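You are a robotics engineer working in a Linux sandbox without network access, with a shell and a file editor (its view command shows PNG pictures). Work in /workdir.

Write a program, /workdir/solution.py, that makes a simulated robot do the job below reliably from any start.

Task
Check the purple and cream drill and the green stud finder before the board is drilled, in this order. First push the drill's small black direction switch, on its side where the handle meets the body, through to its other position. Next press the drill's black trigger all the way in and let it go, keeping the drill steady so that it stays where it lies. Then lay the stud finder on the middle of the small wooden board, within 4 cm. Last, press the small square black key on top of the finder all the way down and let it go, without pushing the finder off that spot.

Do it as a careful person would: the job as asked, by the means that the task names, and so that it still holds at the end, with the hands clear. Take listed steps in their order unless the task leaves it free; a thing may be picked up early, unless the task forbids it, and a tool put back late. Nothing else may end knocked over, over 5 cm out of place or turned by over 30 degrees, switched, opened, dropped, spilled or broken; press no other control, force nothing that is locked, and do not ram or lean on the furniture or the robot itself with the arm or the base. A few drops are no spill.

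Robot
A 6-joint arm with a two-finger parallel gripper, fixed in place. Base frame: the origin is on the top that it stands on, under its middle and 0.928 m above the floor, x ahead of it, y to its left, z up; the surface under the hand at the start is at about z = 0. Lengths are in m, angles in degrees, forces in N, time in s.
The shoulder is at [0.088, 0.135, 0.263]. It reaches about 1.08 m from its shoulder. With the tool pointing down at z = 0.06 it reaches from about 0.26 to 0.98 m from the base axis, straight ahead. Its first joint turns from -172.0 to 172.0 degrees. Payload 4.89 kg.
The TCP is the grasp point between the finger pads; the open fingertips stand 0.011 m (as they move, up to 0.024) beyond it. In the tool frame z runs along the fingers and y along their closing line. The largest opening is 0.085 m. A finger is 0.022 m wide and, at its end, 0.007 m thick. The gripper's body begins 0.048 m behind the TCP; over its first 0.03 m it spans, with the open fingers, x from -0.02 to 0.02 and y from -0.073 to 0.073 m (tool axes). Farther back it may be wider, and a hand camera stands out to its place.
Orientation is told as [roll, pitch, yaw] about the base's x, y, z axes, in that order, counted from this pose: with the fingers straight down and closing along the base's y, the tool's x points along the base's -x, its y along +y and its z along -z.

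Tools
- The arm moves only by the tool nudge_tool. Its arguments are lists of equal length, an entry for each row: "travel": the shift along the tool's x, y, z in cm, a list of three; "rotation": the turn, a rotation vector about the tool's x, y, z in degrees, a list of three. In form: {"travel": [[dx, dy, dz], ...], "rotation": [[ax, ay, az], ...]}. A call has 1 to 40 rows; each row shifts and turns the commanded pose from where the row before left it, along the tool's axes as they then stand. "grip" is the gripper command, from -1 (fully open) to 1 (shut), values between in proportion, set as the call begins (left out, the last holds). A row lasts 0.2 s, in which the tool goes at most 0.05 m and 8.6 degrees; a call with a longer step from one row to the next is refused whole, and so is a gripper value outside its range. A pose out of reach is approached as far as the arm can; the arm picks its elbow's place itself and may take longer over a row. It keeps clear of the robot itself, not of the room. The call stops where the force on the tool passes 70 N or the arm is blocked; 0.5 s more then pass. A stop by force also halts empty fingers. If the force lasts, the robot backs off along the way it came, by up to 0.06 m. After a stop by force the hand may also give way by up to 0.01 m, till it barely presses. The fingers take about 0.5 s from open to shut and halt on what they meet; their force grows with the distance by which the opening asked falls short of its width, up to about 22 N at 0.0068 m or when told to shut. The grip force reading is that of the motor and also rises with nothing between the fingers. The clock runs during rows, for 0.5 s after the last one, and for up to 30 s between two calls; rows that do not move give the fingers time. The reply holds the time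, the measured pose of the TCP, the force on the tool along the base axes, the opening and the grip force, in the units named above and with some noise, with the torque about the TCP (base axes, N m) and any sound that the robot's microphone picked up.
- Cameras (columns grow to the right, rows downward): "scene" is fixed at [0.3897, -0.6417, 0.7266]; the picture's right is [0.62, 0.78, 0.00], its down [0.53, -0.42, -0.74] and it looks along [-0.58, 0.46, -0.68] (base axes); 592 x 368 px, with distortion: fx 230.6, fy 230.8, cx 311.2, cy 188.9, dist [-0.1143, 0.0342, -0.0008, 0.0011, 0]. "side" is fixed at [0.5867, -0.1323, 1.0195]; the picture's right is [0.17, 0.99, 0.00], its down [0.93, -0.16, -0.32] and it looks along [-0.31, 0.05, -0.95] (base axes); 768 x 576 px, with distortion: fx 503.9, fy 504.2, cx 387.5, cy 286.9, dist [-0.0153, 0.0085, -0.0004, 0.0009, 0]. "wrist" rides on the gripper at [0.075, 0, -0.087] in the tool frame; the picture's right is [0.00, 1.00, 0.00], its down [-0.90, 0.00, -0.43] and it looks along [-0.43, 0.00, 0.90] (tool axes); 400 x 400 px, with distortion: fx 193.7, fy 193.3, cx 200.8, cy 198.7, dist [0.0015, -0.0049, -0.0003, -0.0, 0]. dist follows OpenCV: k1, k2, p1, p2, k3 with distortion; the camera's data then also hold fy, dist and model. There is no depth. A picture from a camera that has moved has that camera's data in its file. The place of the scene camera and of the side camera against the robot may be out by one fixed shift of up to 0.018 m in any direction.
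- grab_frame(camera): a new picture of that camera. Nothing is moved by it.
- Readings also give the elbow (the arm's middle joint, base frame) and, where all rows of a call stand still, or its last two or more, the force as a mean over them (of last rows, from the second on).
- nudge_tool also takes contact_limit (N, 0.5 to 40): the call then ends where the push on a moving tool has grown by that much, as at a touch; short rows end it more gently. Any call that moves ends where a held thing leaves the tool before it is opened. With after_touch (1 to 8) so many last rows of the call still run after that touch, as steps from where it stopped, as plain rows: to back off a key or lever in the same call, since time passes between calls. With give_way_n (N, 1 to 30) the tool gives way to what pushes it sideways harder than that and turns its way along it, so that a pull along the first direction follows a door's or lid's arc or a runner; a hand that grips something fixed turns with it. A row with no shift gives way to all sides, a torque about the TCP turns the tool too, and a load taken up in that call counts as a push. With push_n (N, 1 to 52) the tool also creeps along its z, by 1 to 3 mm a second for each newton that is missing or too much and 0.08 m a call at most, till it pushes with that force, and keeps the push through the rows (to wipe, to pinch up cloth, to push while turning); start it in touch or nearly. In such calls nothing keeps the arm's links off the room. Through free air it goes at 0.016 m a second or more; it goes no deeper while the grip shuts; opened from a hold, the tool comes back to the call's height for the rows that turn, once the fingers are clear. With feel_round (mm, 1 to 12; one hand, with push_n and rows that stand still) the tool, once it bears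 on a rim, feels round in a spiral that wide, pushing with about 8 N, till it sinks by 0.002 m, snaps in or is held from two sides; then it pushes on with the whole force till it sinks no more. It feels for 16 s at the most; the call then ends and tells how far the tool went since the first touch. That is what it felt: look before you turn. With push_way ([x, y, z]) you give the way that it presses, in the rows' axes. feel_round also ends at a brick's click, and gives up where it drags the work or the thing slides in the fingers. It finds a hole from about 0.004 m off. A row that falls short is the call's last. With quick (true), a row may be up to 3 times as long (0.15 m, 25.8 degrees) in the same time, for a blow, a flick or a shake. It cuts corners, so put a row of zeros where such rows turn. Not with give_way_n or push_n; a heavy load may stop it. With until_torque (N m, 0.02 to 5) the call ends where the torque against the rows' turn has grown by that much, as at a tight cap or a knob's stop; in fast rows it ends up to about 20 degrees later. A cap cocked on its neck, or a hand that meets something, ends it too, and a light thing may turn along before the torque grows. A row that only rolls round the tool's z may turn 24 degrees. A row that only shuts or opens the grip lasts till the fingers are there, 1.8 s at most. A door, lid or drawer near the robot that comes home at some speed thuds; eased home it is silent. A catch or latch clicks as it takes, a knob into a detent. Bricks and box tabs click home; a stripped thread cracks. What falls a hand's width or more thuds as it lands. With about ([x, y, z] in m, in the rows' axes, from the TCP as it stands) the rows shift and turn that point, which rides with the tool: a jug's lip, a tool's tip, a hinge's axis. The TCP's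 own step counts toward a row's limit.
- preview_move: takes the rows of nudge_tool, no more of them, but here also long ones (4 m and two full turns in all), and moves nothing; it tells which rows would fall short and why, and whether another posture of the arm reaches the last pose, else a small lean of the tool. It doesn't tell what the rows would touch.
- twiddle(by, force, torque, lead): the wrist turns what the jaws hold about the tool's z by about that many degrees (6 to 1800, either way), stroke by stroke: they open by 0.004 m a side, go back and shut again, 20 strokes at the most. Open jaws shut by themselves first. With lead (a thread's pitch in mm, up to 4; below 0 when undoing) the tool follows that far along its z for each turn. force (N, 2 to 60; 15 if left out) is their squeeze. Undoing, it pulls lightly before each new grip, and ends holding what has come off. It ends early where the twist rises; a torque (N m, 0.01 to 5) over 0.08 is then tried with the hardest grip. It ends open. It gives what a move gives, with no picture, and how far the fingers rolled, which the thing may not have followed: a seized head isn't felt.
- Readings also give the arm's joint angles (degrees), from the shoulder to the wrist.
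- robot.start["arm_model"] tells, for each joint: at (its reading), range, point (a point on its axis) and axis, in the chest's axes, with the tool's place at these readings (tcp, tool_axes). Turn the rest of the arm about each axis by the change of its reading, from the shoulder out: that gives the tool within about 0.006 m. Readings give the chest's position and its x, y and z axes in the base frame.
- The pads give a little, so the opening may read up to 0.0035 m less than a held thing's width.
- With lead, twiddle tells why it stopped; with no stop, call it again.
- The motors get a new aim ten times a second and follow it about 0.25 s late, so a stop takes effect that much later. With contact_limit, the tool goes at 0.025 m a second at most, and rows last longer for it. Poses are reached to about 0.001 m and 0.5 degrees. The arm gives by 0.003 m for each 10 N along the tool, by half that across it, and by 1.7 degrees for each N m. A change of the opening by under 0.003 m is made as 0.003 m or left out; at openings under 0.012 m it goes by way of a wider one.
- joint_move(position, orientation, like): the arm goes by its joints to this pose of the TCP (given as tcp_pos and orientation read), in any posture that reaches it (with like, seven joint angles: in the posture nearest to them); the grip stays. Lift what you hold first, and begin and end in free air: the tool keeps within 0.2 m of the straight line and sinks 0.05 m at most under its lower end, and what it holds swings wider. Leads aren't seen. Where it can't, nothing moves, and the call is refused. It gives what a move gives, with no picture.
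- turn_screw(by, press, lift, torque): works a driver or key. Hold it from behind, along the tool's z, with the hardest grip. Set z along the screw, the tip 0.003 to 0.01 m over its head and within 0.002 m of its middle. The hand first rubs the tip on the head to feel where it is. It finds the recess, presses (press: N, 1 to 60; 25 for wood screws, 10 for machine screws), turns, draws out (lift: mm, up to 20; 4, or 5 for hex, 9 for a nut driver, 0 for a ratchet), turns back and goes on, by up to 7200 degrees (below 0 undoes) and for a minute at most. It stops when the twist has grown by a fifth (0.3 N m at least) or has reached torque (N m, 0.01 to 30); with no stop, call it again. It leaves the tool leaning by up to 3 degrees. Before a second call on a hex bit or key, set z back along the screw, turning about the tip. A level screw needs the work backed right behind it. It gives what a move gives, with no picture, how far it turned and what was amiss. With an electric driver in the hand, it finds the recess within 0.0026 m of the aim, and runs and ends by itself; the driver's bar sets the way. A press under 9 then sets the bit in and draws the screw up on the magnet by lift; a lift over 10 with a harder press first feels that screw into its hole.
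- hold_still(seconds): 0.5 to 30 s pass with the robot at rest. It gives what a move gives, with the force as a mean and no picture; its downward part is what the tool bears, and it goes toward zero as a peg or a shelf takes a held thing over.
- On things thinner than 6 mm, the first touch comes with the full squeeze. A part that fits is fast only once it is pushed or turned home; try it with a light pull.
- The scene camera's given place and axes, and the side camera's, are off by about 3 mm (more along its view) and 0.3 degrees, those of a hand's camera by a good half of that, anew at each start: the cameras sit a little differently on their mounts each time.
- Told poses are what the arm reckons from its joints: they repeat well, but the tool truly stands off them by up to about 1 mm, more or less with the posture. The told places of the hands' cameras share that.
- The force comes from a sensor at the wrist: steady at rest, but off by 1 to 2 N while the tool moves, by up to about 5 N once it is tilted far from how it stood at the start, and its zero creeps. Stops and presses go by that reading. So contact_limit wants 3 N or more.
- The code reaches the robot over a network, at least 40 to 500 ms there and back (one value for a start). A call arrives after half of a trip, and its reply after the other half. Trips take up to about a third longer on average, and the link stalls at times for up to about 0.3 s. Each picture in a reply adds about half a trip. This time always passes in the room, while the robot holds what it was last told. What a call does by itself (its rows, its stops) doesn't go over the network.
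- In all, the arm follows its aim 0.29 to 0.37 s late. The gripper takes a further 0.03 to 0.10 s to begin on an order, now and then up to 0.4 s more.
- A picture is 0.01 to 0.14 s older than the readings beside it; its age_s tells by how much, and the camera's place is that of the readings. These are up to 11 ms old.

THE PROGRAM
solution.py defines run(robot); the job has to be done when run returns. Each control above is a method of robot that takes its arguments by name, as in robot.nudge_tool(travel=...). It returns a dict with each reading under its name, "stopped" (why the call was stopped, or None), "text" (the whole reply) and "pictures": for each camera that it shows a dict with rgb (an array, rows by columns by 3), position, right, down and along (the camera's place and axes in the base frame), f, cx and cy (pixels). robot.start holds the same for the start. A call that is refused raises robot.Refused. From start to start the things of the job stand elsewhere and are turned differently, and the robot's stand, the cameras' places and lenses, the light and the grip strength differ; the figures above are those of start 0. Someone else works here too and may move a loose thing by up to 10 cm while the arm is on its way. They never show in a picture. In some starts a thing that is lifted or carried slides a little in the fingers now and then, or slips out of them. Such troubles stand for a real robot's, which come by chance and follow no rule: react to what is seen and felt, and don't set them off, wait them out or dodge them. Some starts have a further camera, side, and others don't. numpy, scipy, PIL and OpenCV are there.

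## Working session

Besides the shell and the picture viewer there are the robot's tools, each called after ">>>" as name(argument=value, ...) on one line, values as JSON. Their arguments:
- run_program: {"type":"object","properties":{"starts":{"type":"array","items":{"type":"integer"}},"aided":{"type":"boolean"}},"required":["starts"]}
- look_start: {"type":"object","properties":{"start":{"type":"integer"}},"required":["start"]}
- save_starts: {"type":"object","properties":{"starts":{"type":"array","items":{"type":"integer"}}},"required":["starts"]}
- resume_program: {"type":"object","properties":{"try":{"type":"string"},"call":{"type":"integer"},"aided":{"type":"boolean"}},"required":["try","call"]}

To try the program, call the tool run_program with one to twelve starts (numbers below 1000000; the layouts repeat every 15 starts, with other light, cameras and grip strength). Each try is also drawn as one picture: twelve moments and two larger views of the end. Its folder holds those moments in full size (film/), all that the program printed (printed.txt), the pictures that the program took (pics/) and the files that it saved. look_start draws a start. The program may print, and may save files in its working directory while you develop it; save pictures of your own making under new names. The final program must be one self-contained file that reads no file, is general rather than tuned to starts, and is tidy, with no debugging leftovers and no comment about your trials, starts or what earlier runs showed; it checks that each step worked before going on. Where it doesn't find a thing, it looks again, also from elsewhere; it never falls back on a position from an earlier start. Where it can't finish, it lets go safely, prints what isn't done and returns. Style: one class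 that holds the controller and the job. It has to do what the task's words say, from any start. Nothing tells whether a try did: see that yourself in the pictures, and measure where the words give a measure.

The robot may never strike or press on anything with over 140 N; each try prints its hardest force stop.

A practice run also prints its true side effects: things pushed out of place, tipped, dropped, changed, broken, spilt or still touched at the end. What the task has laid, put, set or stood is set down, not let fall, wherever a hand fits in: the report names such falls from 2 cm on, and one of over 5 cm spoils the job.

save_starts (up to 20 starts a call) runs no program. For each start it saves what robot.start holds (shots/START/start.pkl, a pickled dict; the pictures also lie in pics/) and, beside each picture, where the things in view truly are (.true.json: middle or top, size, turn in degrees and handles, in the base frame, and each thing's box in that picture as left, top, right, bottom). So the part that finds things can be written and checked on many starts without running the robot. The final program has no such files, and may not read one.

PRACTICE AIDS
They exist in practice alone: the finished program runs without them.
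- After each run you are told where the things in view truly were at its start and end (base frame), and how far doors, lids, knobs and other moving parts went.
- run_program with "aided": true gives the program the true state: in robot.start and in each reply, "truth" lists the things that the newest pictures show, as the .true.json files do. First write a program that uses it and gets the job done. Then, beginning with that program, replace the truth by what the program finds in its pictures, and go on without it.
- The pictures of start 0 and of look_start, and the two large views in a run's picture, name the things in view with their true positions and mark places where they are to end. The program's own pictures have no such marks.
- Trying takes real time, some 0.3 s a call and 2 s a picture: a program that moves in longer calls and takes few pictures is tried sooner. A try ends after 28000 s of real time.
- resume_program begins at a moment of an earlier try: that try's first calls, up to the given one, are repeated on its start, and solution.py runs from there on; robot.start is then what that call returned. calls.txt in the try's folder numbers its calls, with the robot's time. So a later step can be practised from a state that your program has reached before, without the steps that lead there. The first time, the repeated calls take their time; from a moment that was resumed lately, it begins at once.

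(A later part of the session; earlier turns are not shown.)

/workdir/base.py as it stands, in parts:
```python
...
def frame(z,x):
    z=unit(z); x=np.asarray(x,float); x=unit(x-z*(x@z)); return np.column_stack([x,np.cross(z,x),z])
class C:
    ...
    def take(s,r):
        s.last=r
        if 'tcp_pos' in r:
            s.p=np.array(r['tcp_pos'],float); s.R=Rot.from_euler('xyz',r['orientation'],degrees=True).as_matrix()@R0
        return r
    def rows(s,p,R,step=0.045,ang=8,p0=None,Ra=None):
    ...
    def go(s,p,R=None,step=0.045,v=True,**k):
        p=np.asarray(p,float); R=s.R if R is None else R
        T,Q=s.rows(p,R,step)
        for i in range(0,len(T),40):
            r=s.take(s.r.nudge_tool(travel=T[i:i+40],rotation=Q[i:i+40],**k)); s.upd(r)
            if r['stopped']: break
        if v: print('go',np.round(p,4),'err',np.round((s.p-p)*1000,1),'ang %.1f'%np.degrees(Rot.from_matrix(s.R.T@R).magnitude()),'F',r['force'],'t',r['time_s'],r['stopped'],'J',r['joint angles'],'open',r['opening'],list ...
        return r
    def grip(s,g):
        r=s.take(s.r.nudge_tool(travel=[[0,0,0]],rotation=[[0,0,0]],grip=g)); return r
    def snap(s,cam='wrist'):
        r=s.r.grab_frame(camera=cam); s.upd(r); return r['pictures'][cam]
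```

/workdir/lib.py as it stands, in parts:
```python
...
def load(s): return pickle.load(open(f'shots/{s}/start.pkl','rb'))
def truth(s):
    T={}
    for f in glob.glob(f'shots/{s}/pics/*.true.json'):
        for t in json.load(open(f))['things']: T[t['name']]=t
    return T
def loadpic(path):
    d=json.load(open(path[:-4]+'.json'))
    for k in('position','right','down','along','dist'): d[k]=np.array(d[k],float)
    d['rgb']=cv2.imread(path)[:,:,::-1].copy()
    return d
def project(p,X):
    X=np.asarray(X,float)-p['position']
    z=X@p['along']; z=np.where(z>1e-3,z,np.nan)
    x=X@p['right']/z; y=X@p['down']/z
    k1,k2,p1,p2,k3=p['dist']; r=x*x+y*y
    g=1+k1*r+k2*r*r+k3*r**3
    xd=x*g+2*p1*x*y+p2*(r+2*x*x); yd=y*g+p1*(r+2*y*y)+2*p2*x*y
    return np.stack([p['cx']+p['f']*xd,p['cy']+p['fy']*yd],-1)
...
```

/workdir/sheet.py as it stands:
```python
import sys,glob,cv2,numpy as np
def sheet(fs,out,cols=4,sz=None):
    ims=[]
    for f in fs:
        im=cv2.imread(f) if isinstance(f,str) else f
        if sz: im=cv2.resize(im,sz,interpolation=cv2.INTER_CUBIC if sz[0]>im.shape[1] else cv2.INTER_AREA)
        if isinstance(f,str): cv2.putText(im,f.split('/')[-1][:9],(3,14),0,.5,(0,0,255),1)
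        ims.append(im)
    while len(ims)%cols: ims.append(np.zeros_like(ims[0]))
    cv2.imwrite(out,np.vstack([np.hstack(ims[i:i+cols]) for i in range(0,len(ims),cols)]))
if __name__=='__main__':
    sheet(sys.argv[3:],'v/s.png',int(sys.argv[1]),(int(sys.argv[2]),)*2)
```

View /workdir/v/s.png

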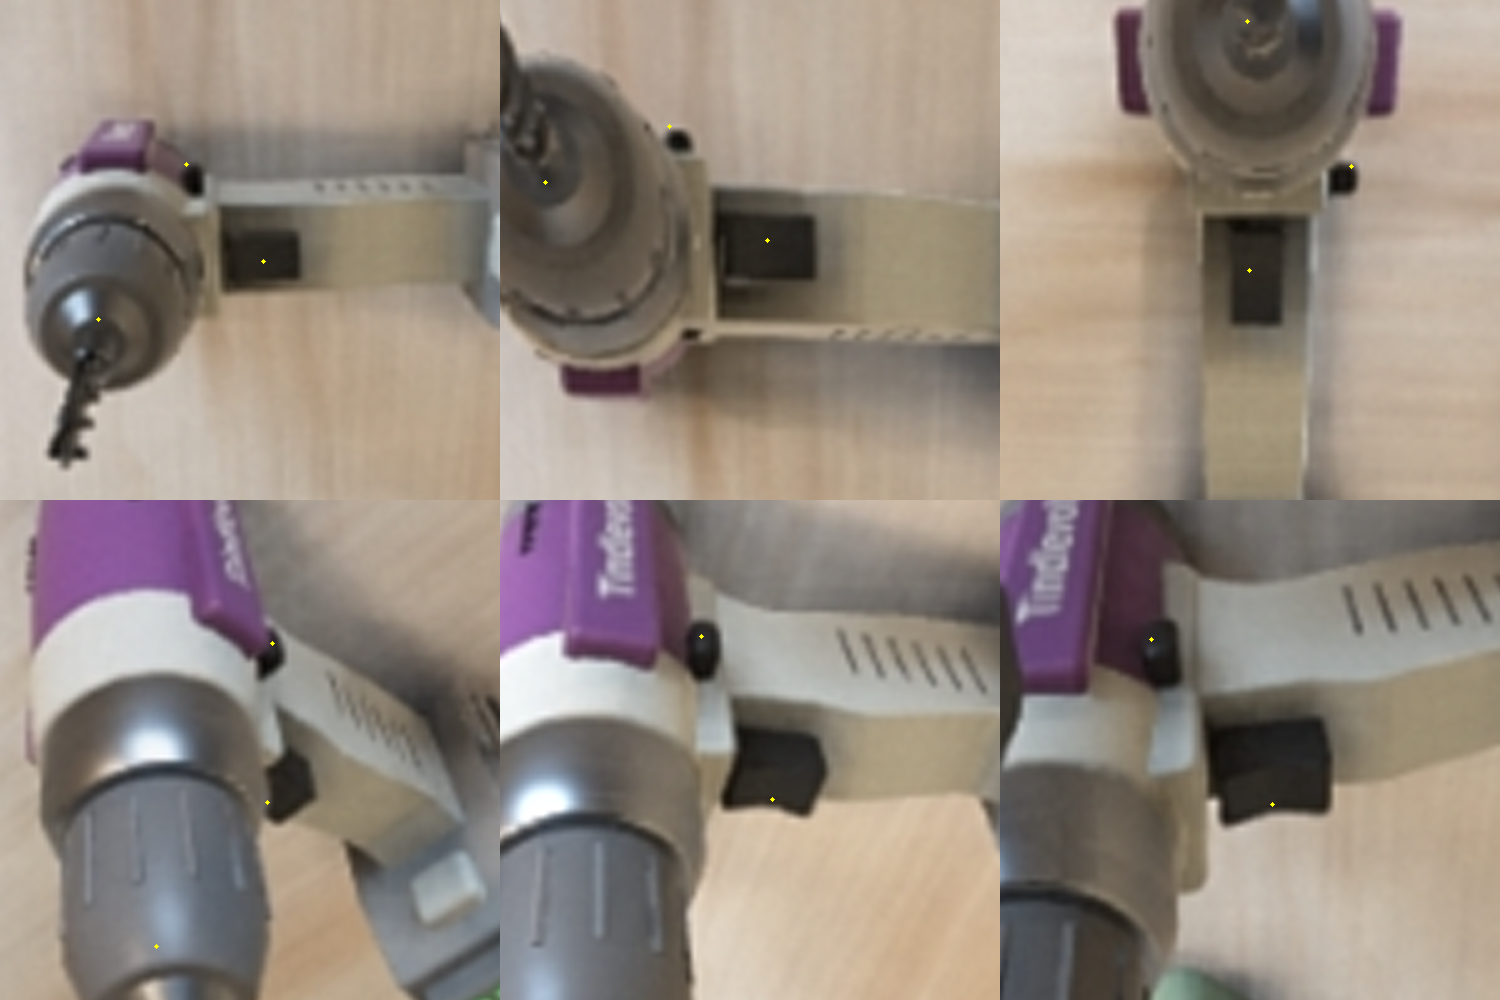

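```bash
cd /workdir; cat >> lib.py <<'E'
def plane(p,o,a,b,ra,rb,res=0.0004,grid=0.01):
    A,B=np.meshgrid(np.arange(ra[0],ra[1],res),np.arange(rb[1],rb[0],-res))
    uv=np.nan_to_num(project(p,o+A[...,None]*a+B[...,None]*b),nan=-1).astype(np.float32)
    im=cv2.remap(p['rgb'][:,:,::-1].copy(),uv[...,0],uv[...,1],cv2.INTER_CUBIC)
    if grid:
        for x in np.arange(np.ceil(ra[0]/grid),ra[1]/grid)*grid:
            for y in np.arange(np.ceil(rb[0]/grid),rb[1]/grid)*grid:
                cv2.circle(im,(int(round((x-ra[0])/res)),int(round((rb[1]-y)/res))),1 if abs(x)+abs(y)>1e-6 else 3,(0,255,255) if min(abs(x),abs(y))>1e-6 else (0,0,255),-1)
    return im
E
python3 -c "
from lib import *
from sheet import sheet
P=lambda n:loadpic(f'runs/002_start3/pics/{n:03d}_wrist.png')
ims=[plane(P(n),D(x,0,0.087),-ey,ez,(-0.07,0.2),(-0.09,0.2),0.0005) for n,x in ((24,0.02),(27,0.02),(5,0.0))]
ims+=[plane(P(n),D(0,0,z),-ey,ex,(-0.07,0.2),(-0.145,0.145),0.0005) for n,z in ((3,0.1),(13,0.087),(8,0.106))]
sheet(ims,'v/s.png',3)
"
cat > e2.py <<'E'
def run(robot):
    c=C(robot)
    O=np.array([0.284,-0.231,0]); a=np.radians(137); ex=np.array([np.cos(a),np.sin(a),0]); ez=np.array([0,0,1.]); ey=np.cross(ez,ex)
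    D=lambda x,y,z:O+x*ex+y*ey+z*ez
    V=lambda x,y,z:x*ex+y*ey+z*ez
    def st():
        c.snap(); T=c.truth
        print('   sw',T.get('cordless drill direction switch',{}).get('now'),T.get('cordless drill direction switch',{}).get('centre'),'tr',T['cordless drill trigger']['now'],T['cordless drill trigger']['centre'],'tip',np.round((c.p-O)@np.column_stack([ex,ey,ez]),4),'F',np.round(np.array(c.last['force'])@np.column_stack([ex,ey,ez]),1),c.last['text'].split('chest axes')[1][60:])
    c.go([c.p[0],c.p[1],0.38])
    th=np.radians(30); R=frame(V(0,np.sin(th),-np.cos(th)),V(0,-1,0))
    c.go(D(0,-0.1,0.34),frame([0,0,-1],V(0,-1,0))); c.snap()
    corner=D(0,0.004,0.084)
    tcp=corner+0.011*R[:,0]-0.011*R[:,2]
    c.go(tcp-0.2*R[:,2],R); c.snap()
    c.go(tcp-0.12*R[:,2],R); c.snap()
    c.go(tcp-0.06*R[:,2],R); c.snap()
    c.go(tcp,R,contact_limit=5); st()
    for x in np.arange(0.033,0.0175,-0.001):
        T,Q=c.rows(tcp+ex*(x-0.0425),R)
        c.take(robot.nudge_tool(travel=T+[[0,0,0]]*3,rotation=Q+[[0,0,0]]*3)); print(round(x,4),end=''); st()
    c.go(tcp,R); st()
    c.go(tcp-0.06*R[:,2],R); st()
E
cat base.py e2.py > solution.py
```

```text
(no output)
```

View /workdir/v/s.png

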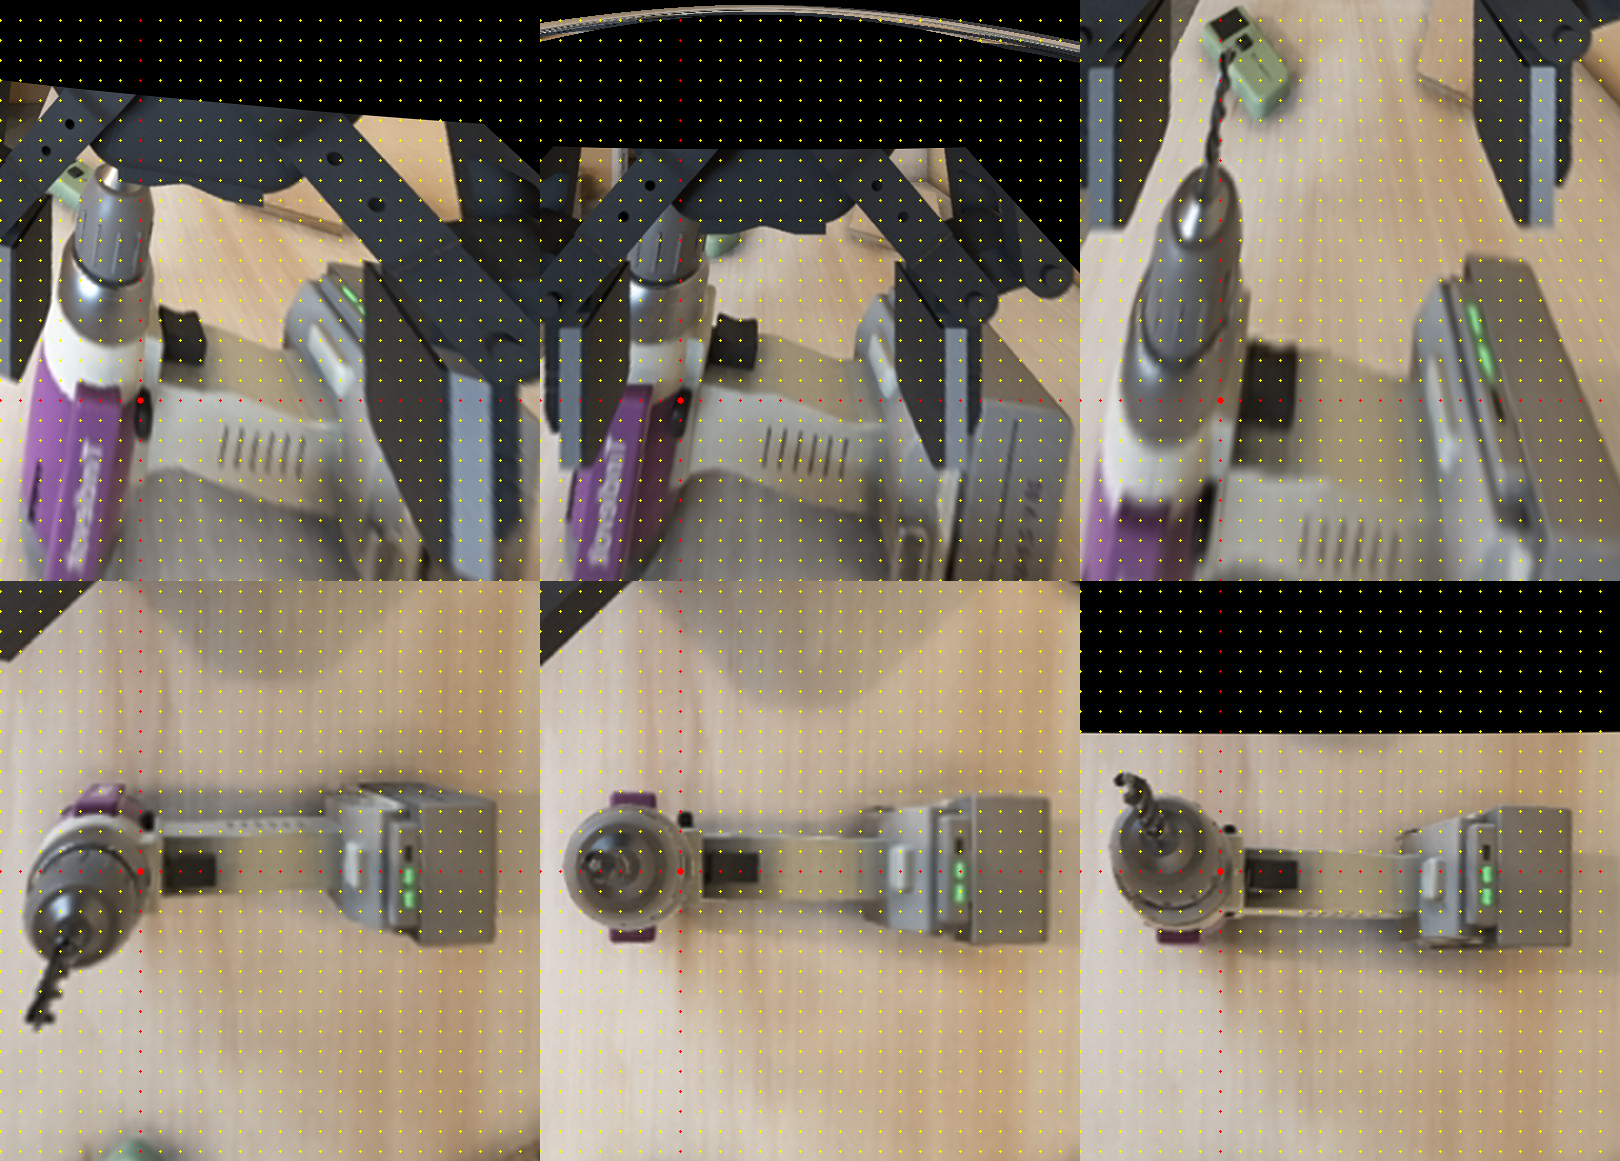

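>>> run_program(starts=[3], aided=true)

```text
start 3: the program ran to its end; ended at 46 s after 47 calls; force stops 0; side effects: none; picture: runs/003_start3/film.png
truly, at the start (base frame, m): cordless drill direction switch middle [0.281, -0.228, 0.087], slid to 0.004 (shut -0.004, open 0.004); cordless drill trigger middle [0.301, -0.213, 0.1], slid to -0.0 (shut 0.0, open 0.008); stud finder middle [0.441, -0.452, 0.014], turned -86.0 degrees; stain sample board middle [0.678, -0.236, 0.009], turned -15.0 degrees; stud finder key middle [0.441, -0.455, 0.029], slid to -0.0 (shut 0.0, open 0.003); cordless drill chuck middle [0.276, -0.24, 0.173], turned to -0.0 degrees (shut 0.0, open 360.0); cordless drill battery middle [0.384, -0.126, 0.055], turned 137.0 degrees; cordless drill middle [0.308, -0.205, 0.067], turned 137.0 degrees
truly, at the end (base frame, m): cordless drill direction switch middle [0.287, -0.234, 0.087], slid to -0.004 (shut -0.004, open 0.004); cordless drill trigger middle [0.301, -0.213, 0.1], slid to -0.0 (shut 0.0, open 0.008); stud finder middle [0.441, -0.452, 0.014], turned -86.0 degrees; stain sample board middle [0.678, -0.236, 0.009], turned -15.0 degrees; stud finder key middle [0.441, -0.455, 0.029], slid to -0.0 (shut 0.0, open 0.003); cordless drill chuck middle [0.276, -0.24, 0.173], turned to -0.0 degrees (shut 0.0, open 360.0); cordless drill middle [0.309, -0.206, 0.067], turned 137.0 degrees; cordless drill battery middle [0.384, -0.126, 0.055], turned 137.0 degrees; phone middle [0.357, 0.13, 0.006], turned -65.0 degrees
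truly, parts that move: cordless drill direction switch slides from -4 (shut) to 4 (open) mm: 4 at the start, -4 to 4 on the way, -4 at the end; cordless drill trigger slides from 0 (shut) to 8 (open) mm: -0 at the start, -0 to -0 on the way, -0 at the end; stud finder key slides from 0 (shut) to 3 (open) mm: -0 at the start, -0 to -0 on the way, -0 at the end; cordless drill chuck turns from 0 (shut) to 360 (open) degrees: -0 at the start, -0 to -0 on the way, -0 at the end; phone side key slides from 0 (shut) to 1 (open) mm: -0 at the start, -0 to -0 on the way, -0 at the end
002 -0.0106  0.0884] F [ 0.2 -0.6 -0.5] 
0.033   sw 0.004 [0.281, -0.228, 0.087] tr -0.0 [0.301, -0.213, 0.1] tip [-0.0102 -0.0111  0.0871] F [ 0.3 -0.6 -1.4] 
0.032   sw 0.004 [0.281, -0.228, 0.087] tr -0.0 [0.301, -0.213, 0.1] tip [-0.0103 -0.0111  0.0883] F [ 0.8 -0.2 -0.9] 
0.031   sw 0.004 [0.281, -0.228, 0.087] tr -0.0 [0.301, -0.213, 0.1] tip [-0.0115 -0.0108  0.0882] F [ 0.5 -0.2 -1.3] 
0.03   sw 0.004 [0.281, -0.228, 0.087] tr -0.0 [0.301, -0.213, 0.1] tip [-0.0124 -0.0115  0.0882] F [ 0.4 -0.3 -1. ] 
0.029   sw 0.004 [0.281, -0.228, 0.087] tr -0.0 [0.301, -0.213, 0.1] tip [-0.013  -0.0107  0.0881] F [ 0.5 -0.5 -1.3] 
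0.028   sw 0.0036 [0.282, -0.229, 0.087] tr -0.0 [0.301, -0.213, 0.1] tip [-0.0151 -0.0107  0.0879] F [ 2.9 -0.5 -1. ] 
0.027   sw 0.003 [0.282, -0.229, 0.087] tr -0.0 [0.301, -0.213, 0.1] tip [-0.0154 -0.0111  0.088 ] F [ 2.7  1.  -0.8] 
0.026   sw 0.0025 [0.282, -0.229, 0.087] tr -0.0 [0.301, -0.213, 0.1] tip [-0.016  -0.0116  0.0881] F [ 2.1  0.6 -0.3] 
0.025   sw 0.0007 [0.284, -0.231, 0.087] tr -0.0 [0.301, -0.213, 0.1] tip [-0.0177 -0.0109  0.0879] F [ 1.9 -0.9 -0.9] 
0.024   sw -0.0039 [0.287, -0.234, 0.087] tr -0.0 [0.301, -0.213, 0.1] tip [-0.0195 -0.0108  0.0881] F [ 0.4 -0.4 -0.9]  click
0.023   sw -0.0039 [0.287, -0.234, 0.087] tr -0.0 [0.301, -0.213, 0.1] tip [-0.0187 -0.0117  0.0881] F [ 0.6 -0.4 -1. ] 
0.022   sw -0.0039 [0.287, -0.234, 0.087] tr -0.0 [0.301, -0.213, 0.1] tip [-0.0207 -0.0106  0.0879] F [ 0.2 -0.2 -0.9] 
0.021   sw -0.0039 [0.287, -0.234, 0.087] tr -0.0 [0.301, -0.213, 0.1] tip [-0.0215 -0.011   0.0878] F [ 0.6 -0.3 -1.3] 
0.02   sw -0.004 [0.287, -0.234, 0.087] tr -0.0 [0.301, -0.213, 0.1] tip [-0.0227 -0.0109  0.0879] F [ 2.5 -0.4 -1.8] 
0.019   sw -0.004 [0.287, -0.234, 0.087] tr -0.0 [0.301, -0.213, 0.1] tip [-0.0227 -0.0108  0.0879] F [ 2.7 -1.   0.4] 
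0.018   sw -0.004 [0.288, -0.235, 0.087] tr -0.0 [0.302, -0.215, 0.1] tip [-0.0243 -0.0115  0.0885] F [ 2.7 -0.6 -1.3] 
go [ 0.2915 -0.2229  0.088 ] err [ 0.3 -1.   0.6] ang 0.4 F [0.0, 0.3, -0.8] t 44.2 None J [-46.5, 15.3, 0.0, 149.8, 167.5, 119.8, 85.7] open 0.0852 []
   sw -0.004 [0.287, -0.234, 0.087] tr -0.0 [0.301, -0.213, 0.1] tip [-0.0009 -0.0105  0.0886] F [ 0.2 -0.2 -0.8] 
go [ 0.312 -0.201  0.14 ] err [ 0.1  0.3 -1. ] ang 0.5 F [-0.1, 0.4, -1.5] t 45.7 None J [-40.9, 3.5, 0.0, 145.4, 147.1, 119.9, 92.7] open 0.0852 []
   sw -0.004 [0.287, -0.234, 0.087] tr -0.0 [0.301, -0.213, 0.1] tip [ 1.00e-04 -4.13e-02  1.39e-01] F [ 0.3 -0.2 -1.5]
```

```bash
cd /workdir; ls runs/003_start3/film runs/003_start3/pics | head -40 | tr '\n' ' '; cat runs/003_start3/calls.txt | head -12; python3 sheet.py 4 400 $(ls runs/003_start3/pics/*wrist.png | sed -n '2,6p;15p;22,23p'); python3 -c "
import cv2,glob,numpy as np
f=sorted(glob.glob('runs/003_start3/film/*'));print(f)
a=cv2.imread('v/s.png');b=cv2.imread(f[6]);print(b.shape)
b=cv2.resize(b,(int(b.shape[1]*500/b.shape[0]),500)); b=np.pad(b,((0,0),(0,1600-b.shape[1]),(0,0)))
cv2.imwrite('v/s.png',np.vstack([a,b]))"
```

```text
runs/003_start3/film: 00_0s.png 01_5s.png 02_5s.png 03_13s.png 04_19s.png 05_24s.png 06_24s.png 07_30s.png 08_36s.png 09_41s.png 10_41s.png 11_46s.png  runs/003_start3/pics: 000_scene.json 000_scene.png 000_side.json 000_side.png 000_wrist.json 000_wrist.png 004_wrist.json 004_wrist.png 006_wrist.json 006_wrist.png 008_wrist.json 008_wrist.png 010_wrist.json 010_wrist.png 013_wrist.json 013_wrist.png 015_wrist.json 015_wrist.png 017_wrist.json 017_wrist.png 020_wrist.json 020_wrist.png 022_wrist.json 022_wrist.png 024_wrist.json 1 1.0 s nudge_tool
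2 5.2 s nudge_tool
3 5.4 s grab_frame
4 7.1 s nudge_tool
5 7.2 s grab_frame
6 8.5 s nudge_tool
7 8.7 s grab_frame
8 9.9 s nudge_tool
9 10.1 s grab_frame
10 13.4 s nudge_tool
11 13.6 s grab_frame
12 15.2 s nudge_tool
['runs/003_start3/film/00_0s.png', 'runs/003_start3/film/01_5s.png', 'runs/003_start3/film/02_5s.png', 'runs/003_start3/film/03_13s.png', 'runs/003_start3/film/04_19s.png', 'runs/003_start3/film/05_24s.png', 'runs/003_start3/film/06_24s.png', 'runs/003_start3/film/07_30s.png', 'runs/003_start3/film/08_36s.png', 'runs/003_start3/film/09_41s.png', 'runs/003_start3/film/10_41s.png', 'runs/003_start3/film/11_46s.png']
(400, 640, 3)
```

View /workdir/v/s.png

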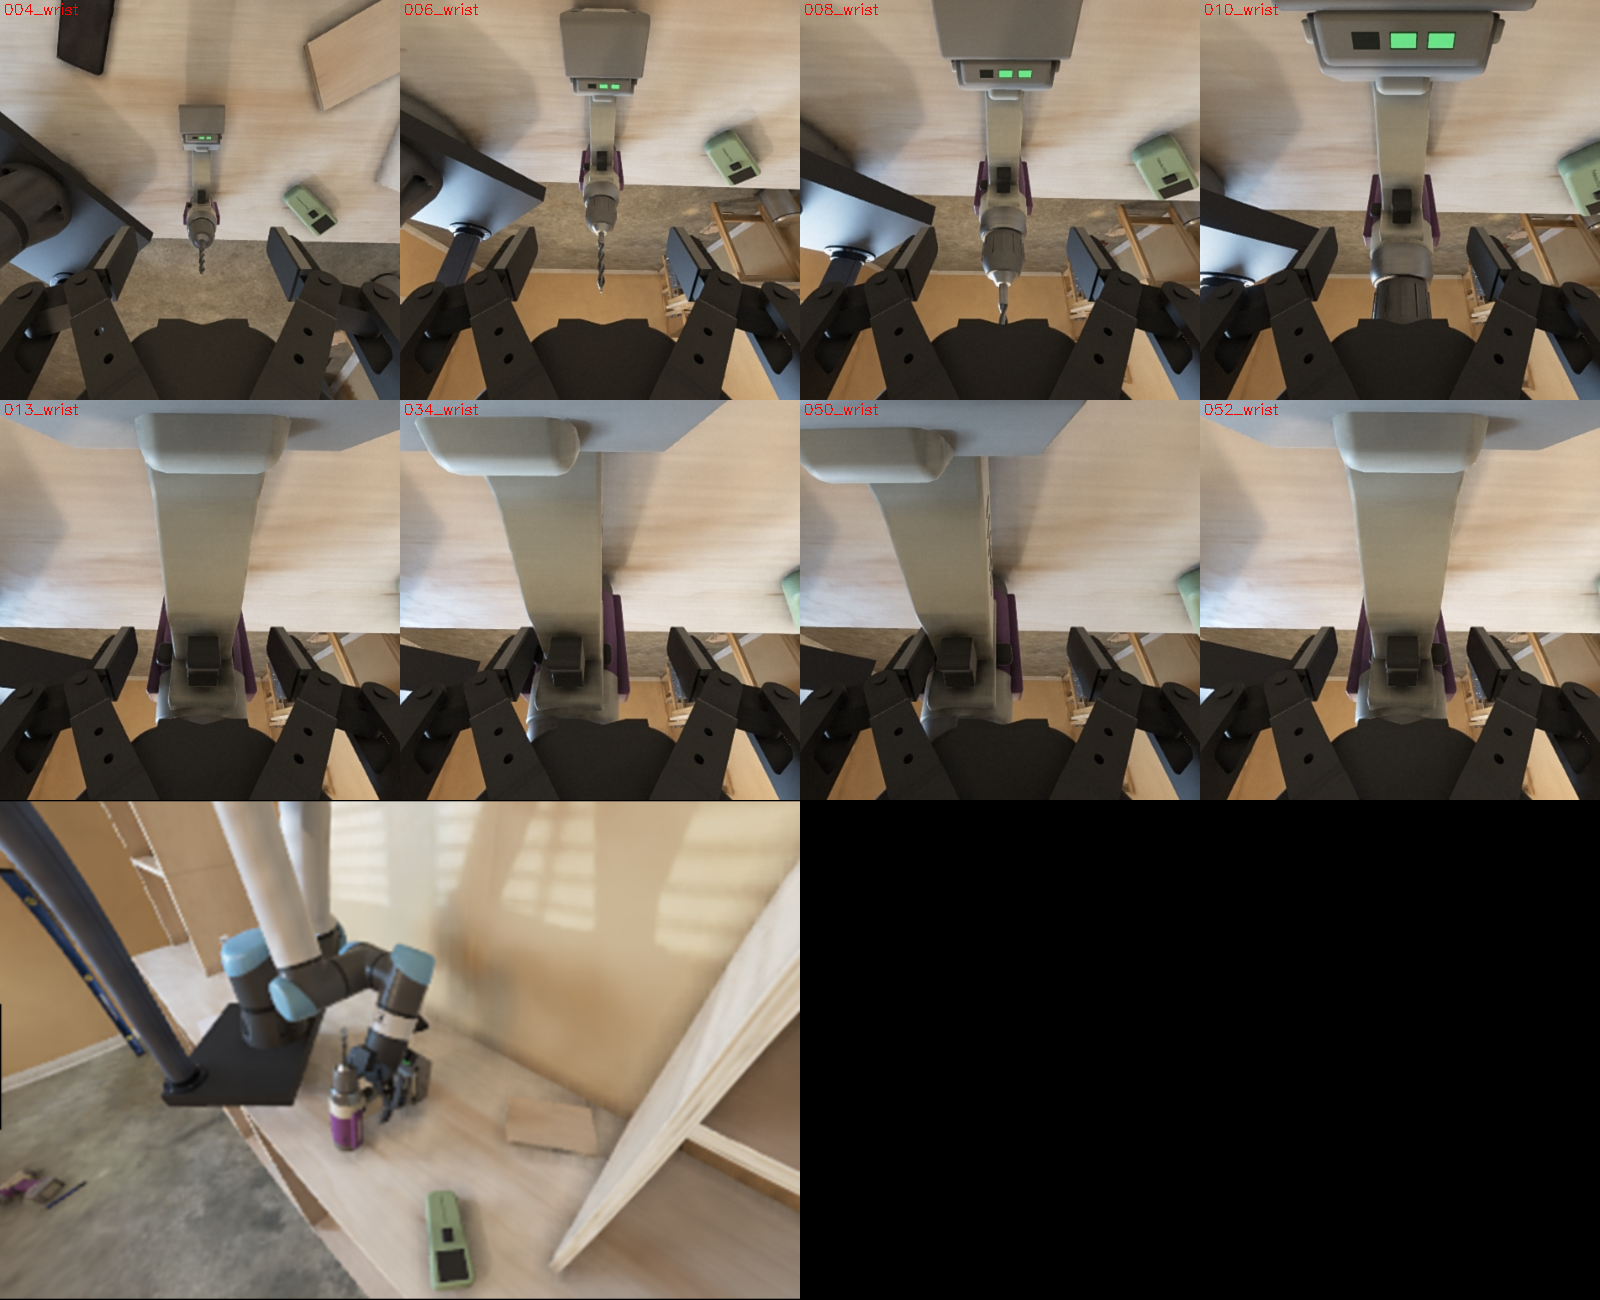

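```bash
cd /workdir; python3 -c "
from lib import *
from sheet import sheet
ims=[]
for s,cam,ax in ((15,'scene',0),(4,'side',0),(6,'scene',0),(1,'scene',1)):
    d=load(s); t=np.array(d['tcp_pos']); a=np.array([-1.,0,0]) if ax==0 else np.array([0,1.,0])
    ims.append(plane(d['pictures'][cam],t,a,ez,(-0.14,0.14),(-0.04,0.36),0.0007))
sheet(ims,'v/s.png',4)
"
```

```text
(no output)
```

View /workdir/v/s.png

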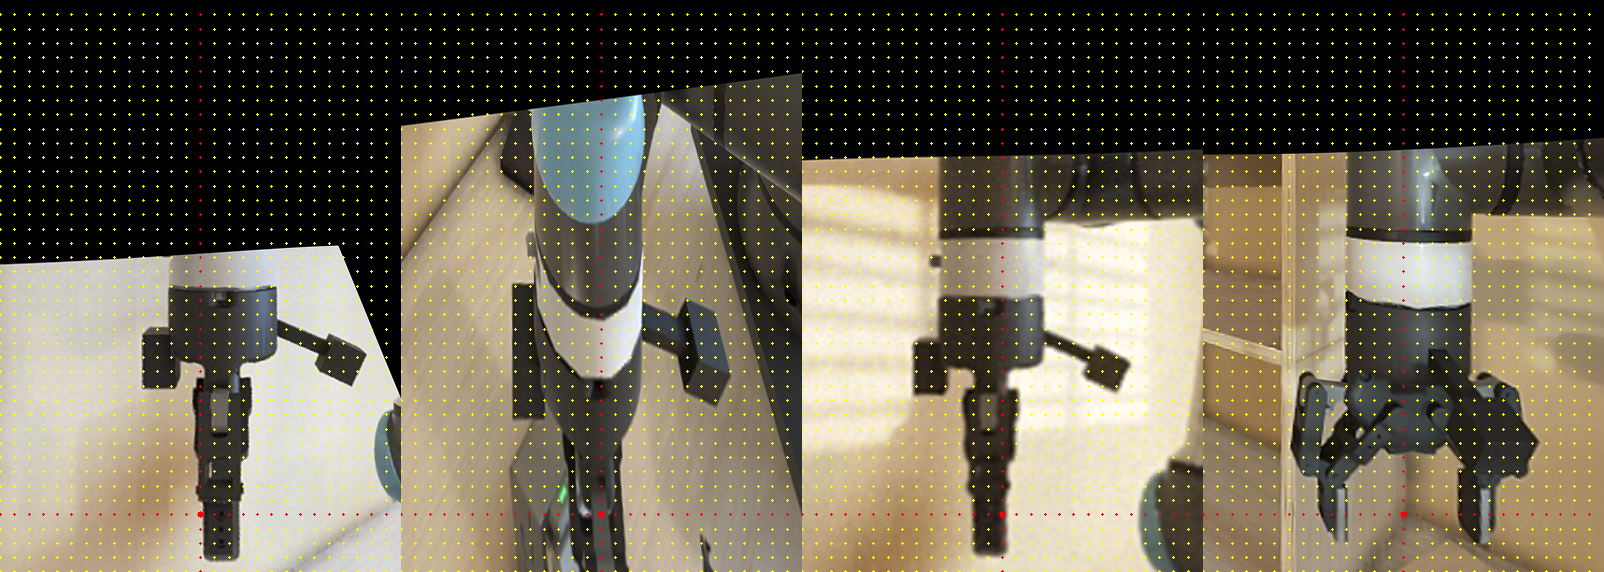

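```bash
cd /workdir; cat > e3.py <<'E'
def run(robot):
    c=C(robot)
    O=np.array([0.284,-0.231,0]); a=np.radians(137); ex=np.array([np.cos(a),np.sin(a),0]); ez=np.array([0,0,1.]); ey=np.cross(ez,ex)
    RD=np.column_stack([ex,ey,ez])
    D=lambda x,y,z:O+x*ex+y*ey+z*ez
    V=lambda x,y,z:x*ex+y*ey+z*ez
    Z=[[0,0,0]]
    def extra(): return c.last['text'].split('chest axes')[1][55:].replace('\n',' ')
    def st(n):
        c.snap(); T=c.truth
        print('   ',T[n]['now'],T[n]['centre'],'tcp',np.round(c.p,4),'F',np.round(np.array(c.last['force'])@RD,1),c.last['ft_torque'],extra())
    c.go([c.p[0],c.p[1],0.38],v=False)
    p0=c.p.copy()
    for i in range(4): c.take(robot.nudge_tool(travel=Z,rotation=Z)); print('zero',np.round((c.p-p0)*1000,1),c.last['orientation'])
    for i in range(6): c.take(robot.nudge_tool(travel=[[0,0,0.1]],rotation=Z)); print('1mm',np.round((c.p-p0)*1000,1),c.last['orientation'])
    for i in range(6): c.take(robot.nudge_tool(travel=[[0,0,2*(-1)**i]],rotation=Z)); print('20mm',np.round((c.p-p0)*1000,1),c.last['orientation'])
    c.take(robot.hold_still(seconds=1)); print('hold',np.round((c.p-p0)*1000,1))
    th=np.radians(28); R=frame(V(0,np.sin(th),-np.cos(th)),V(0,-1,0))
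    c.go(D(0,-0.1,0.34),frame([0,0,-1],V(0,-1,0)),v=False); c.snap()
    tcp=D(0,-0.031,0.113)-0.024*R[:,2]
    c.go(tcp-0.15*R[:,2],R,grip=1,v=False); c.snap()
    c.go(tcp-0.02*R[:,2],R); c.snap()
    ax=V(0,0.16,-0.987)
    for d in np.arange(0,0.0205,0.002):
        T,Q=c.rows(tcp+ax*d,R)
        c.take(robot.nudge_tool(travel=T+Z*3,rotation=Q+Z*3)); print(round(d,4),end=''); st('cordless drill trigger')
        if c.last['force'][2]>22: break
    c.go(tcp,R,v=False); st('cordless drill trigger')
    c.go(tcp-0.2*R[:,2],R,v=False)
    f=c.truth['stud finder']; b=c.truth['stain sample board']; y=np.radians(f['yaw']); u=np.array([np.cos(y),np.sin(y),0]); F=np.array(f['centre'])
    if u@F>0:u=-u
    Rf=frame([0,0,-1],u)
    c.go([F[0],F[1],0.33],Rf,grip=-1); c.snap()
    c.go([F[0],F[1],0.2],Rf,v=False); c.snap()
    c.go([F[0],F[1],0.1],Rf,v=False); c.snap()
    c.go([F[0],F[1],0.05],Rf,v=False); c.snap()
    c.go([F[0],F[1],0.022],Rf,contact_limit=6)
    r=c.grip(1); print(r['opening'],r['grip_force'],r['force'],extra()); c.snap()
    c.go([F[0],F[1],0.055],Rf); r=c.take(robot.hold_still(seconds=1)); print(r['opening'],r['grip_force'],r['force'],r['ft_torque']); c.snap()
    B=np.array(b['centre']); Rb=frame([0,0,-1],[-1,0.5,0])
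    c.go([B[0],B[1],0.055],Rb,step=0.02); c.snap()
    c.go([B[0],B[1],0.03],Rb,contact_limit=5); print(extra())
    c.grip(-1); c.go([B[0],B[1],0.1],Rb,v=False); c.snap(); c.grip(1)
    K=np.array(c.truth['stud finder key']['handles'][0]); print(K)
    for d in np.arange(-0.002,0.009,0.001):
        T,Q=c.rows(K+[0,0,0.024-d],Rb)
        c.take(robot.nudge_tool(travel=T+Z*3,rotation=Q+Z*3)); print(round(d,4),end=''); st('stud finder key')
        if c.last['force'][2]>15: break
    c.go([B[0],B[1],0.15],Rb,v=False); st('stud finder key')
E
cat base.py e3.py > solution.py
```

```text
(no output)
```

>>> run_program(starts=[3], aided=true)

```text
start 3: the program ran to its end; ended at 98 s after 88 calls; force stops 0; side effects: none; picture: runs/004_start3/film.png
truly, at the start (base frame, m): cordless drill direction switch middle [0.281, -0.228, 0.087], slid to 0.004 (shut -0.004, open 0.004); cordless drill trigger middle [0.301, -0.213, 0.1], slid to -0.0 (shut 0.0, open 0.008); stud finder middle [0.441, -0.452, 0.014], turned -86.0 degrees; stain sample board middle [0.678, -0.236, 0.009], turned -15.0 degrees; stud finder key middle [0.441, -0.455, 0.029], slid to -0.0 (shut 0.0, open 0.003); cordless drill chuck middle [0.276, -0.24, 0.173], turned to -0.0 degrees (shut 0.0, open 360.0); cordless drill battery middle [0.384, -0.126, 0.055], turned 137.0 degrees; cordless drill middle [0.308, -0.205, 0.067], turned 137.0 degrees
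truly, at the end (base frame, m): cordless drill trigger middle [0.301, -0.214, 0.1], slid to -0.0 (shut 0.0, open 0.008); stud finder middle [0.438, -0.372, 0.014], turned -89.0 degrees; stain sample board middle [0.677, -0.236, 0.009], turned -15.0 degrees; stud finder key middle [0.438, -0.375, 0.029], slid to -0.0 (shut 0.0, open 0.003); cordless drill battery middle [0.383, -0.126, 0.055], turned 137.0 degrees; cordless drill middle [0.308, -0.206, 0.067], turned 137.0 degrees; cordless drill chuck middle [0.276, -0.24, 0.173], turned to 23001.2 degrees (shut 0.0, open 360.0)
truly, parts that move: cordless drill direction switch slides from -4 (shut) to 4 (open) mm: 4 at the start, 4 to 4 on the way, 4 at the end; cordless drill trigger slides from 0 (shut) to 8 (open) mm: -0 at the start, -0 to 8 on the way, -0 at the end; stud finder key slides from 0 (shut) to 3 (open) mm: -0 at the start, -0 to 3 on the way, -0 at the end; cordless drill chuck turns from 0 (shut) to 360 (open) degrees: -0 at the start, -0 to 23001.2 on the way, 23001.2 at the end; phone side key slides from 0 (shut) to 1 (open) mm: -0 at the start, -0 to -0 on the way, -0 at the end

    0.0045 [0.3, -0.214, 0.095] tcp [ 0.3114 -0.2011  0.1251] F [-1.2 -4.4  1.9] [-0.15, 0.01, 0.07] 
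go [ 0.441 -0.452  0.33 ] err [ 0.4 -0.3  0.2] ang 0.1 F [-0.8, -0.1, 0.4] t 50.9 None J [-62.9, 13.3, 0.0, 92.1, 105.5, 90.0, 22.9] open 0.0852 []
go [ 0.441 -0.452  0.022] err [ 0.5  0.6 16.7] ang 0.2 F [-0.2, -0.8, 1.6] t 57.4 stopped in row 1: the force on the tool changed by as much as was asked; the commanded pose now lies on the row's line, as far along as the tool got J [-62.8, 36.7, 0.0, 108.8, 145.5, 90.2, 23.1] open 0.0852 []
0.0221 10.9 [1.7, -1.5, 7.3] .0001, 1.0]]
go [ 0.441 -0.452  0.055] err [-0.4  0.6 -2.9] ang 0.4 F [-0.9, -0.1, -0.3] t 64.4 None J [-63.0, 35.1, 0.0, 108.6, 143.4, 89.9, 23.1] open 0.0 []
0.0 16.9 [-0.7, -0.1, -0.1] [0.01, -0.1, -0.02]
go [ 0.678 -0.236  0.055] err [ 0.1  0.6 -1.3] ang 0.5 F [-0.9, -0.3, 0.1] t 70.5 None J [-32.4, 41.4, 0.0, 95.4, 136.3, 90.2, -6.2] open 0.0 []
go [ 0.678 -0.236  0.03 ] err [-0.7  0.5 12. ] ang 0.3 F [-0.3, -0.3, 1.3] t 72.4 stopped in row 1: the force on the tool changed by as much as was asked; the commanded pose now lies on the row's line, as far along as the tool got J [-32.6, 42.4, 0.0, 96.0, 138.4, 89.9, -6.3] open 0.0 []
topped in row 1: the force on the tool changed by as much as was asked; the commanded pose now lies on the row's line, as far along as the tool got
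[ 0.413 -0.388  0.032]
-0.002    -0.0 [0.413, -0.388, 0.029] tcp [ 0.4128 -0.3876  0.0577] F [ 0.5 -0.4  0.4] [-0.08, 0.0, -0.01] 
-0.001    -0.0 [0.413, -0.388, 0.029] tcp [ 0.4128 -0.3876  0.0577] F [ 0.5 -0.1  0.6] [-0.04, -0.05, 0.0] 
0.0    0.0005 [0.413, -0.388, 0.028] tcp [ 0.4132 -0.3885  0.056 ] F [0.4 0.3 1. ] [-0.04, -0.05, 0.01] 
0.001    0.0012 [0.413, -0.388, 0.028] tcp [ 0.4131 -0.3883  0.0552] F [0.6 0.3 1.4] [-0.08, -0.07, 0.01] 
0.002    0.0024 [0.413, -0.388, 0.027] tcp [ 0.4132 -0.3878  0.0541] F [ 0.8 -0.   2. ] [0.02, -0.02, 0.0] eard: click
0.003    0.003 [0.413, -0.388, 0.026] tcp [ 0.413  -0.3878  0.0533] F [0.7 0.1 3.6] [0.0, -0.03, 0.02] 
0.004    0.003 [0.413, -0.388, 0.026] tcp [ 0.413  -0.3879  0.0532] F [ 1.2 -0.5  5.4] [0.02, -0.04, 0.0] .0001, 1.0]]
0.005    0.003 [0.413, -0.388, 0.026] tcp [ 0.4129 -0.3881  0.0531] F [ 3.6  0.1 11.7] [0.04, 0.09, 0.02] .0001, 1.0]]
0.006    0.003 [0.413, -0.388, 0.026] tcp [ 0.4132 -0.3883  0.0529] F [ 3.7 -2.3 17.7] [0.06, -0.06, -0.02] .0002, 1.0]]
    -0.0 [0.438, -0.375, 0.029] tcp [ 0.6775 -0.2356  0.143 ] F [0.9 0.3 0. ] [-0.05, -0.14, 0.0] 1.0]]
```

```bash
cd /workdir; cat $(ls -d runs/* | tail -1)/printed.txt
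```

```text
zero [-0.2  0.1 -0.1] [-0.1, 0.0, 0.1]
zero [-0.1  0.1 -0.1] [-0.1, 0.0, 0.1]
zero [-0.1  0.1 -0.1] [-0.1, 0.0, 0.1]
zero [-0.1  0.1 -0.1] [-0.1, 0.0, 0.1]
1mm [-0.1 -0.1 -0.9] [-0.1, 0.0, 0.1]
1mm [-0.3  0.  -2.2] [-0.1, 0.0, 0.1]
1mm [-0.2  0.2 -3.2] [-0.1, 0.0, 0.1]
1mm [-0.2  0.1 -4. ] [-0.1, 0.0, 0.1]
1mm [-0.3  0.1 -5.3] [-0.1, 0.0, 0.1]
1mm [-0.1  0.  -6.4] [-0.1, 0.0, 0.1]
20mm [ -0.2   0.  -26.4] [0.0, 0.0, 0.1]
20mm [-0.5  0.2 -6.1] [-0.1, 0.0, 0.1]
20mm [ -0.1   0.1 -26.3] [0.0, 0.0, 0.1]
20mm [-0.6  0.4 -6.5] [-0.1, 0.0, 0.1]
20mm [ -0.2   0.2 -26.2] [0.0, 0.0, 0.1]
20mm [-0.7  0.6 -6.1] [-0.1, 0.0, 0.1]
hold [-0.6  0.5 -6.2]
go [ 0.3192 -0.1932  0.1518] err [-0.9  0.7 -0.5] ang 0.5 F [0.3, 0.4, -0.3] t 26.5 None J [-40.6, 0.1, 0.0, 144.5, 142.9, 117.6, 92.9] open 0.0 []
0.0    -0.0 [0.301, -0.213, 0.1] tcp [ 0.3129 -0.2002  0.1343] F [ 0.3 -0.8 -0.4] [-0.17, 0.07, 0.09] 
0.002    -0.0 [0.301, -0.213, 0.1] tcp [ 0.3129 -0.2004  0.1317] F [ 0.5 -0.4 -0.3] [-0.15, 0.02, 0.11] 
0.004    -0.0 [0.301, -0.213, 0.1] tcp [ 0.3118 -0.2013  0.1305] F [ 0.3 -0.4 -0.4] [-0.13, 0.02, 0.1] 
0.006    0.0006 [0.301, -0.213, 0.099] tcp [ 0.3129 -0.2004  0.1289] F [ 0.5 -0.2  0.2] [-0.17, -0.01, 0.12] 
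0.008    0.0031 [0.301, -0.214, 0.097] tcp [ 0.3125 -0.2007  0.1261] F [ 0.  -3.4  1.3] [-0.15, 0.03, 0.09] 
0.01    0.0045 [0.3, -0.214, 0.095] tcp [ 0.3123 -0.2008  0.1248] F [-0.5 -4.4  2.7] [-0.05, -0.03, 0.08] 
0.012    0.0063 [0.3, -0.214, 0.093] tcp [ 0.3115 -0.2011  0.1231] F [-1.2 -5.1  3.7] [-0.1, -0.02, 0.09] eard: click
0.014    0.008 [0.3, -0.214, 0.092] tcp [ 0.3113 -0.2014  0.1214] F [ 1.8 -6.1  7.3] [-0.03, -0.01, 0.06] .0001, 1.0]]
0.016    0.008 [0.3, -0.214, 0.092] tcp [ 0.3113 -0.2016  0.1212] F [ 2.2 -8.4 15.2] [-0.01, -0.06, 0.07] .0001, 1.0]]
0.018    0.008 [0.3, -0.215, 0.092] tcp [ 0.3118 -0.2025  0.1211] F [ 4.3 -7.7 30.5] [-0.15, 0.06, 0.1] .0002, 1.0]]
    0.0045 [0.3, -0.214, 0.095] tcp [ 0.3114 -0.2011  0.1251] F [-1.2 -4.4  1.9] [-0.15, 0.01, 0.07] 
go [ 0.441 -0.452  0.33 ] err [ 0.4 -0.3  0.2] ang 0.1 F [-0.8, -0.1, 0.4] t 50.9 None J [-62.9, 13.3, 0.0, 92.1, 105.5, 90.0, 22.9] open 0.0852 []
go [ 0.441 -0.452  0.022] err [ 0.5  0.6 16.7] ang 0.2 F [-0.2, -0.8, 1.6] t 57.4 stopped in row 1: the force on the tool changed by as much as was asked; the commanded pose now lies on the row's line, as far along as the tool got J [-62.8, 36.7, 0.0, 108.8, 145.5, 90.2, 23.1] open 0.0852 []
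0.0221 10.9 [1.7, -1.5, 7.3] .0001, 1.0]]
go [ 0.441 -0.452  0.055] err [-0.4  0.6 -2.9] ang 0.4 F [-0.9, -0.1, -0.3] t 64.4 None J [-63.0, 35.1, 0.0, 108.6, 143.4, 89.9, 23.1] open 0.0 []
0.0 16.9 [-0.7, -0.1, -0.1] [0.01, -0.1, -0.02]
go [ 0.678 -0.236  0.055] err [ 0.1  0.6 -1.3] ang 0.5 F [-0.9, -0.3, 0.1] t 70.5 None J [-32.4, 41.4, 0.0, 95.4, 136.3, 90.2, -6.2] open 0.0 []
go [ 0.678 -0.236  0.03 ] err [-0.7  0.5 12. ] ang 0.3 F [-0.3, -0.3, 1.3] t 72.4 stopped in row 1: the force on the tool changed by as much as was asked; the commanded pose now lies on the row's line, as far along as the tool got J [-32.6, 42.4, 0.0, 96.0, 138.4, 89.9, -6.3] open 0.0 []
topped in row 1: the force on the tool changed by as much as was asked; the commanded pose now lies on the row's line, as far along as the tool got
[ 0.413 -0.388  0.032]
-0.002    -0.0 [0.413, -0.388, 0.029] tcp [ 0.4128 -0.3876  0.0577] F [ 0.5 -0.4  0.4] [-0.08, 0.0, -0.01] 
-0.001    -0.0 [0.413, -0.388, 0.029] tcp [ 0.4128 -0.3876  0.0577] F [ 0.5 -0.1  0.6] [-0.04, -0.05, 0.0] 
0.0    0.0005 [0.413, -0.388, 0.028] tcp [ 0.4132 -0.3885  0.056 ] F [0.4 0.3 1. ] [-0.04, -0.05, 0.01] 
0.001    0.0012 [0.413, -0.388, 0.028] tcp [ 0.4131 -0.3883  0.0552] F [0.6 0.3 1.4] [-0.08, -0.07, 0.01] 
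0.002    0.0024 [0.413, -0.388, 0.027] tcp [ 0.4132 -0.3878  0.0541] F [ 0.8 -0.   2. ] [0.02, -0.02, 0.0] eard: click
0.003    0.003 [0.413, -0.388, 0.026] tcp [ 0.413  -0.3878  0.0533] F [0.7 0.1 3.6] [0.0, -0.03, 0.02] 
0.004    0.003 [0.413, -0.388, 0.026] tcp [ 0.413  -0.3879  0.0532] F [ 1.2 -0.5  5.4] [0.02, -0.04, 0.0] .0001, 1.0]]
0.005    0.003 [0.413, -0.388, 0.026] tcp [ 0.4129 -0.3881  0.0531] F [ 3.6  0.1 11.7] [0.04, 0.09, 0.02] .0001, 1.0]]
0.006    0.003 [0.413, -0.388, 0.026] tcp [ 0.4132 -0.3883  0.0529] F [ 3.7 -2.3 17.7] [0.06, -0.06, -0.02] .0002, 1.0]]
    -0.0 [0.438, -0.375, 0.029] tcp [ 0.6775 -0.2356  0.143 ] F [0.9 0.3 0. ] [-0.05, -0.14, 0.0] 1.0]]
```

```bash
cd /workdir; ls runs/004_start3/pics/*wrist.png | wc -l;  python3 sheet.py 4 400 $(ls runs/004_start3/pics/*wrist.png | sed -n '4p;12p;16,19p;23p;25p')
```

```text
33
```

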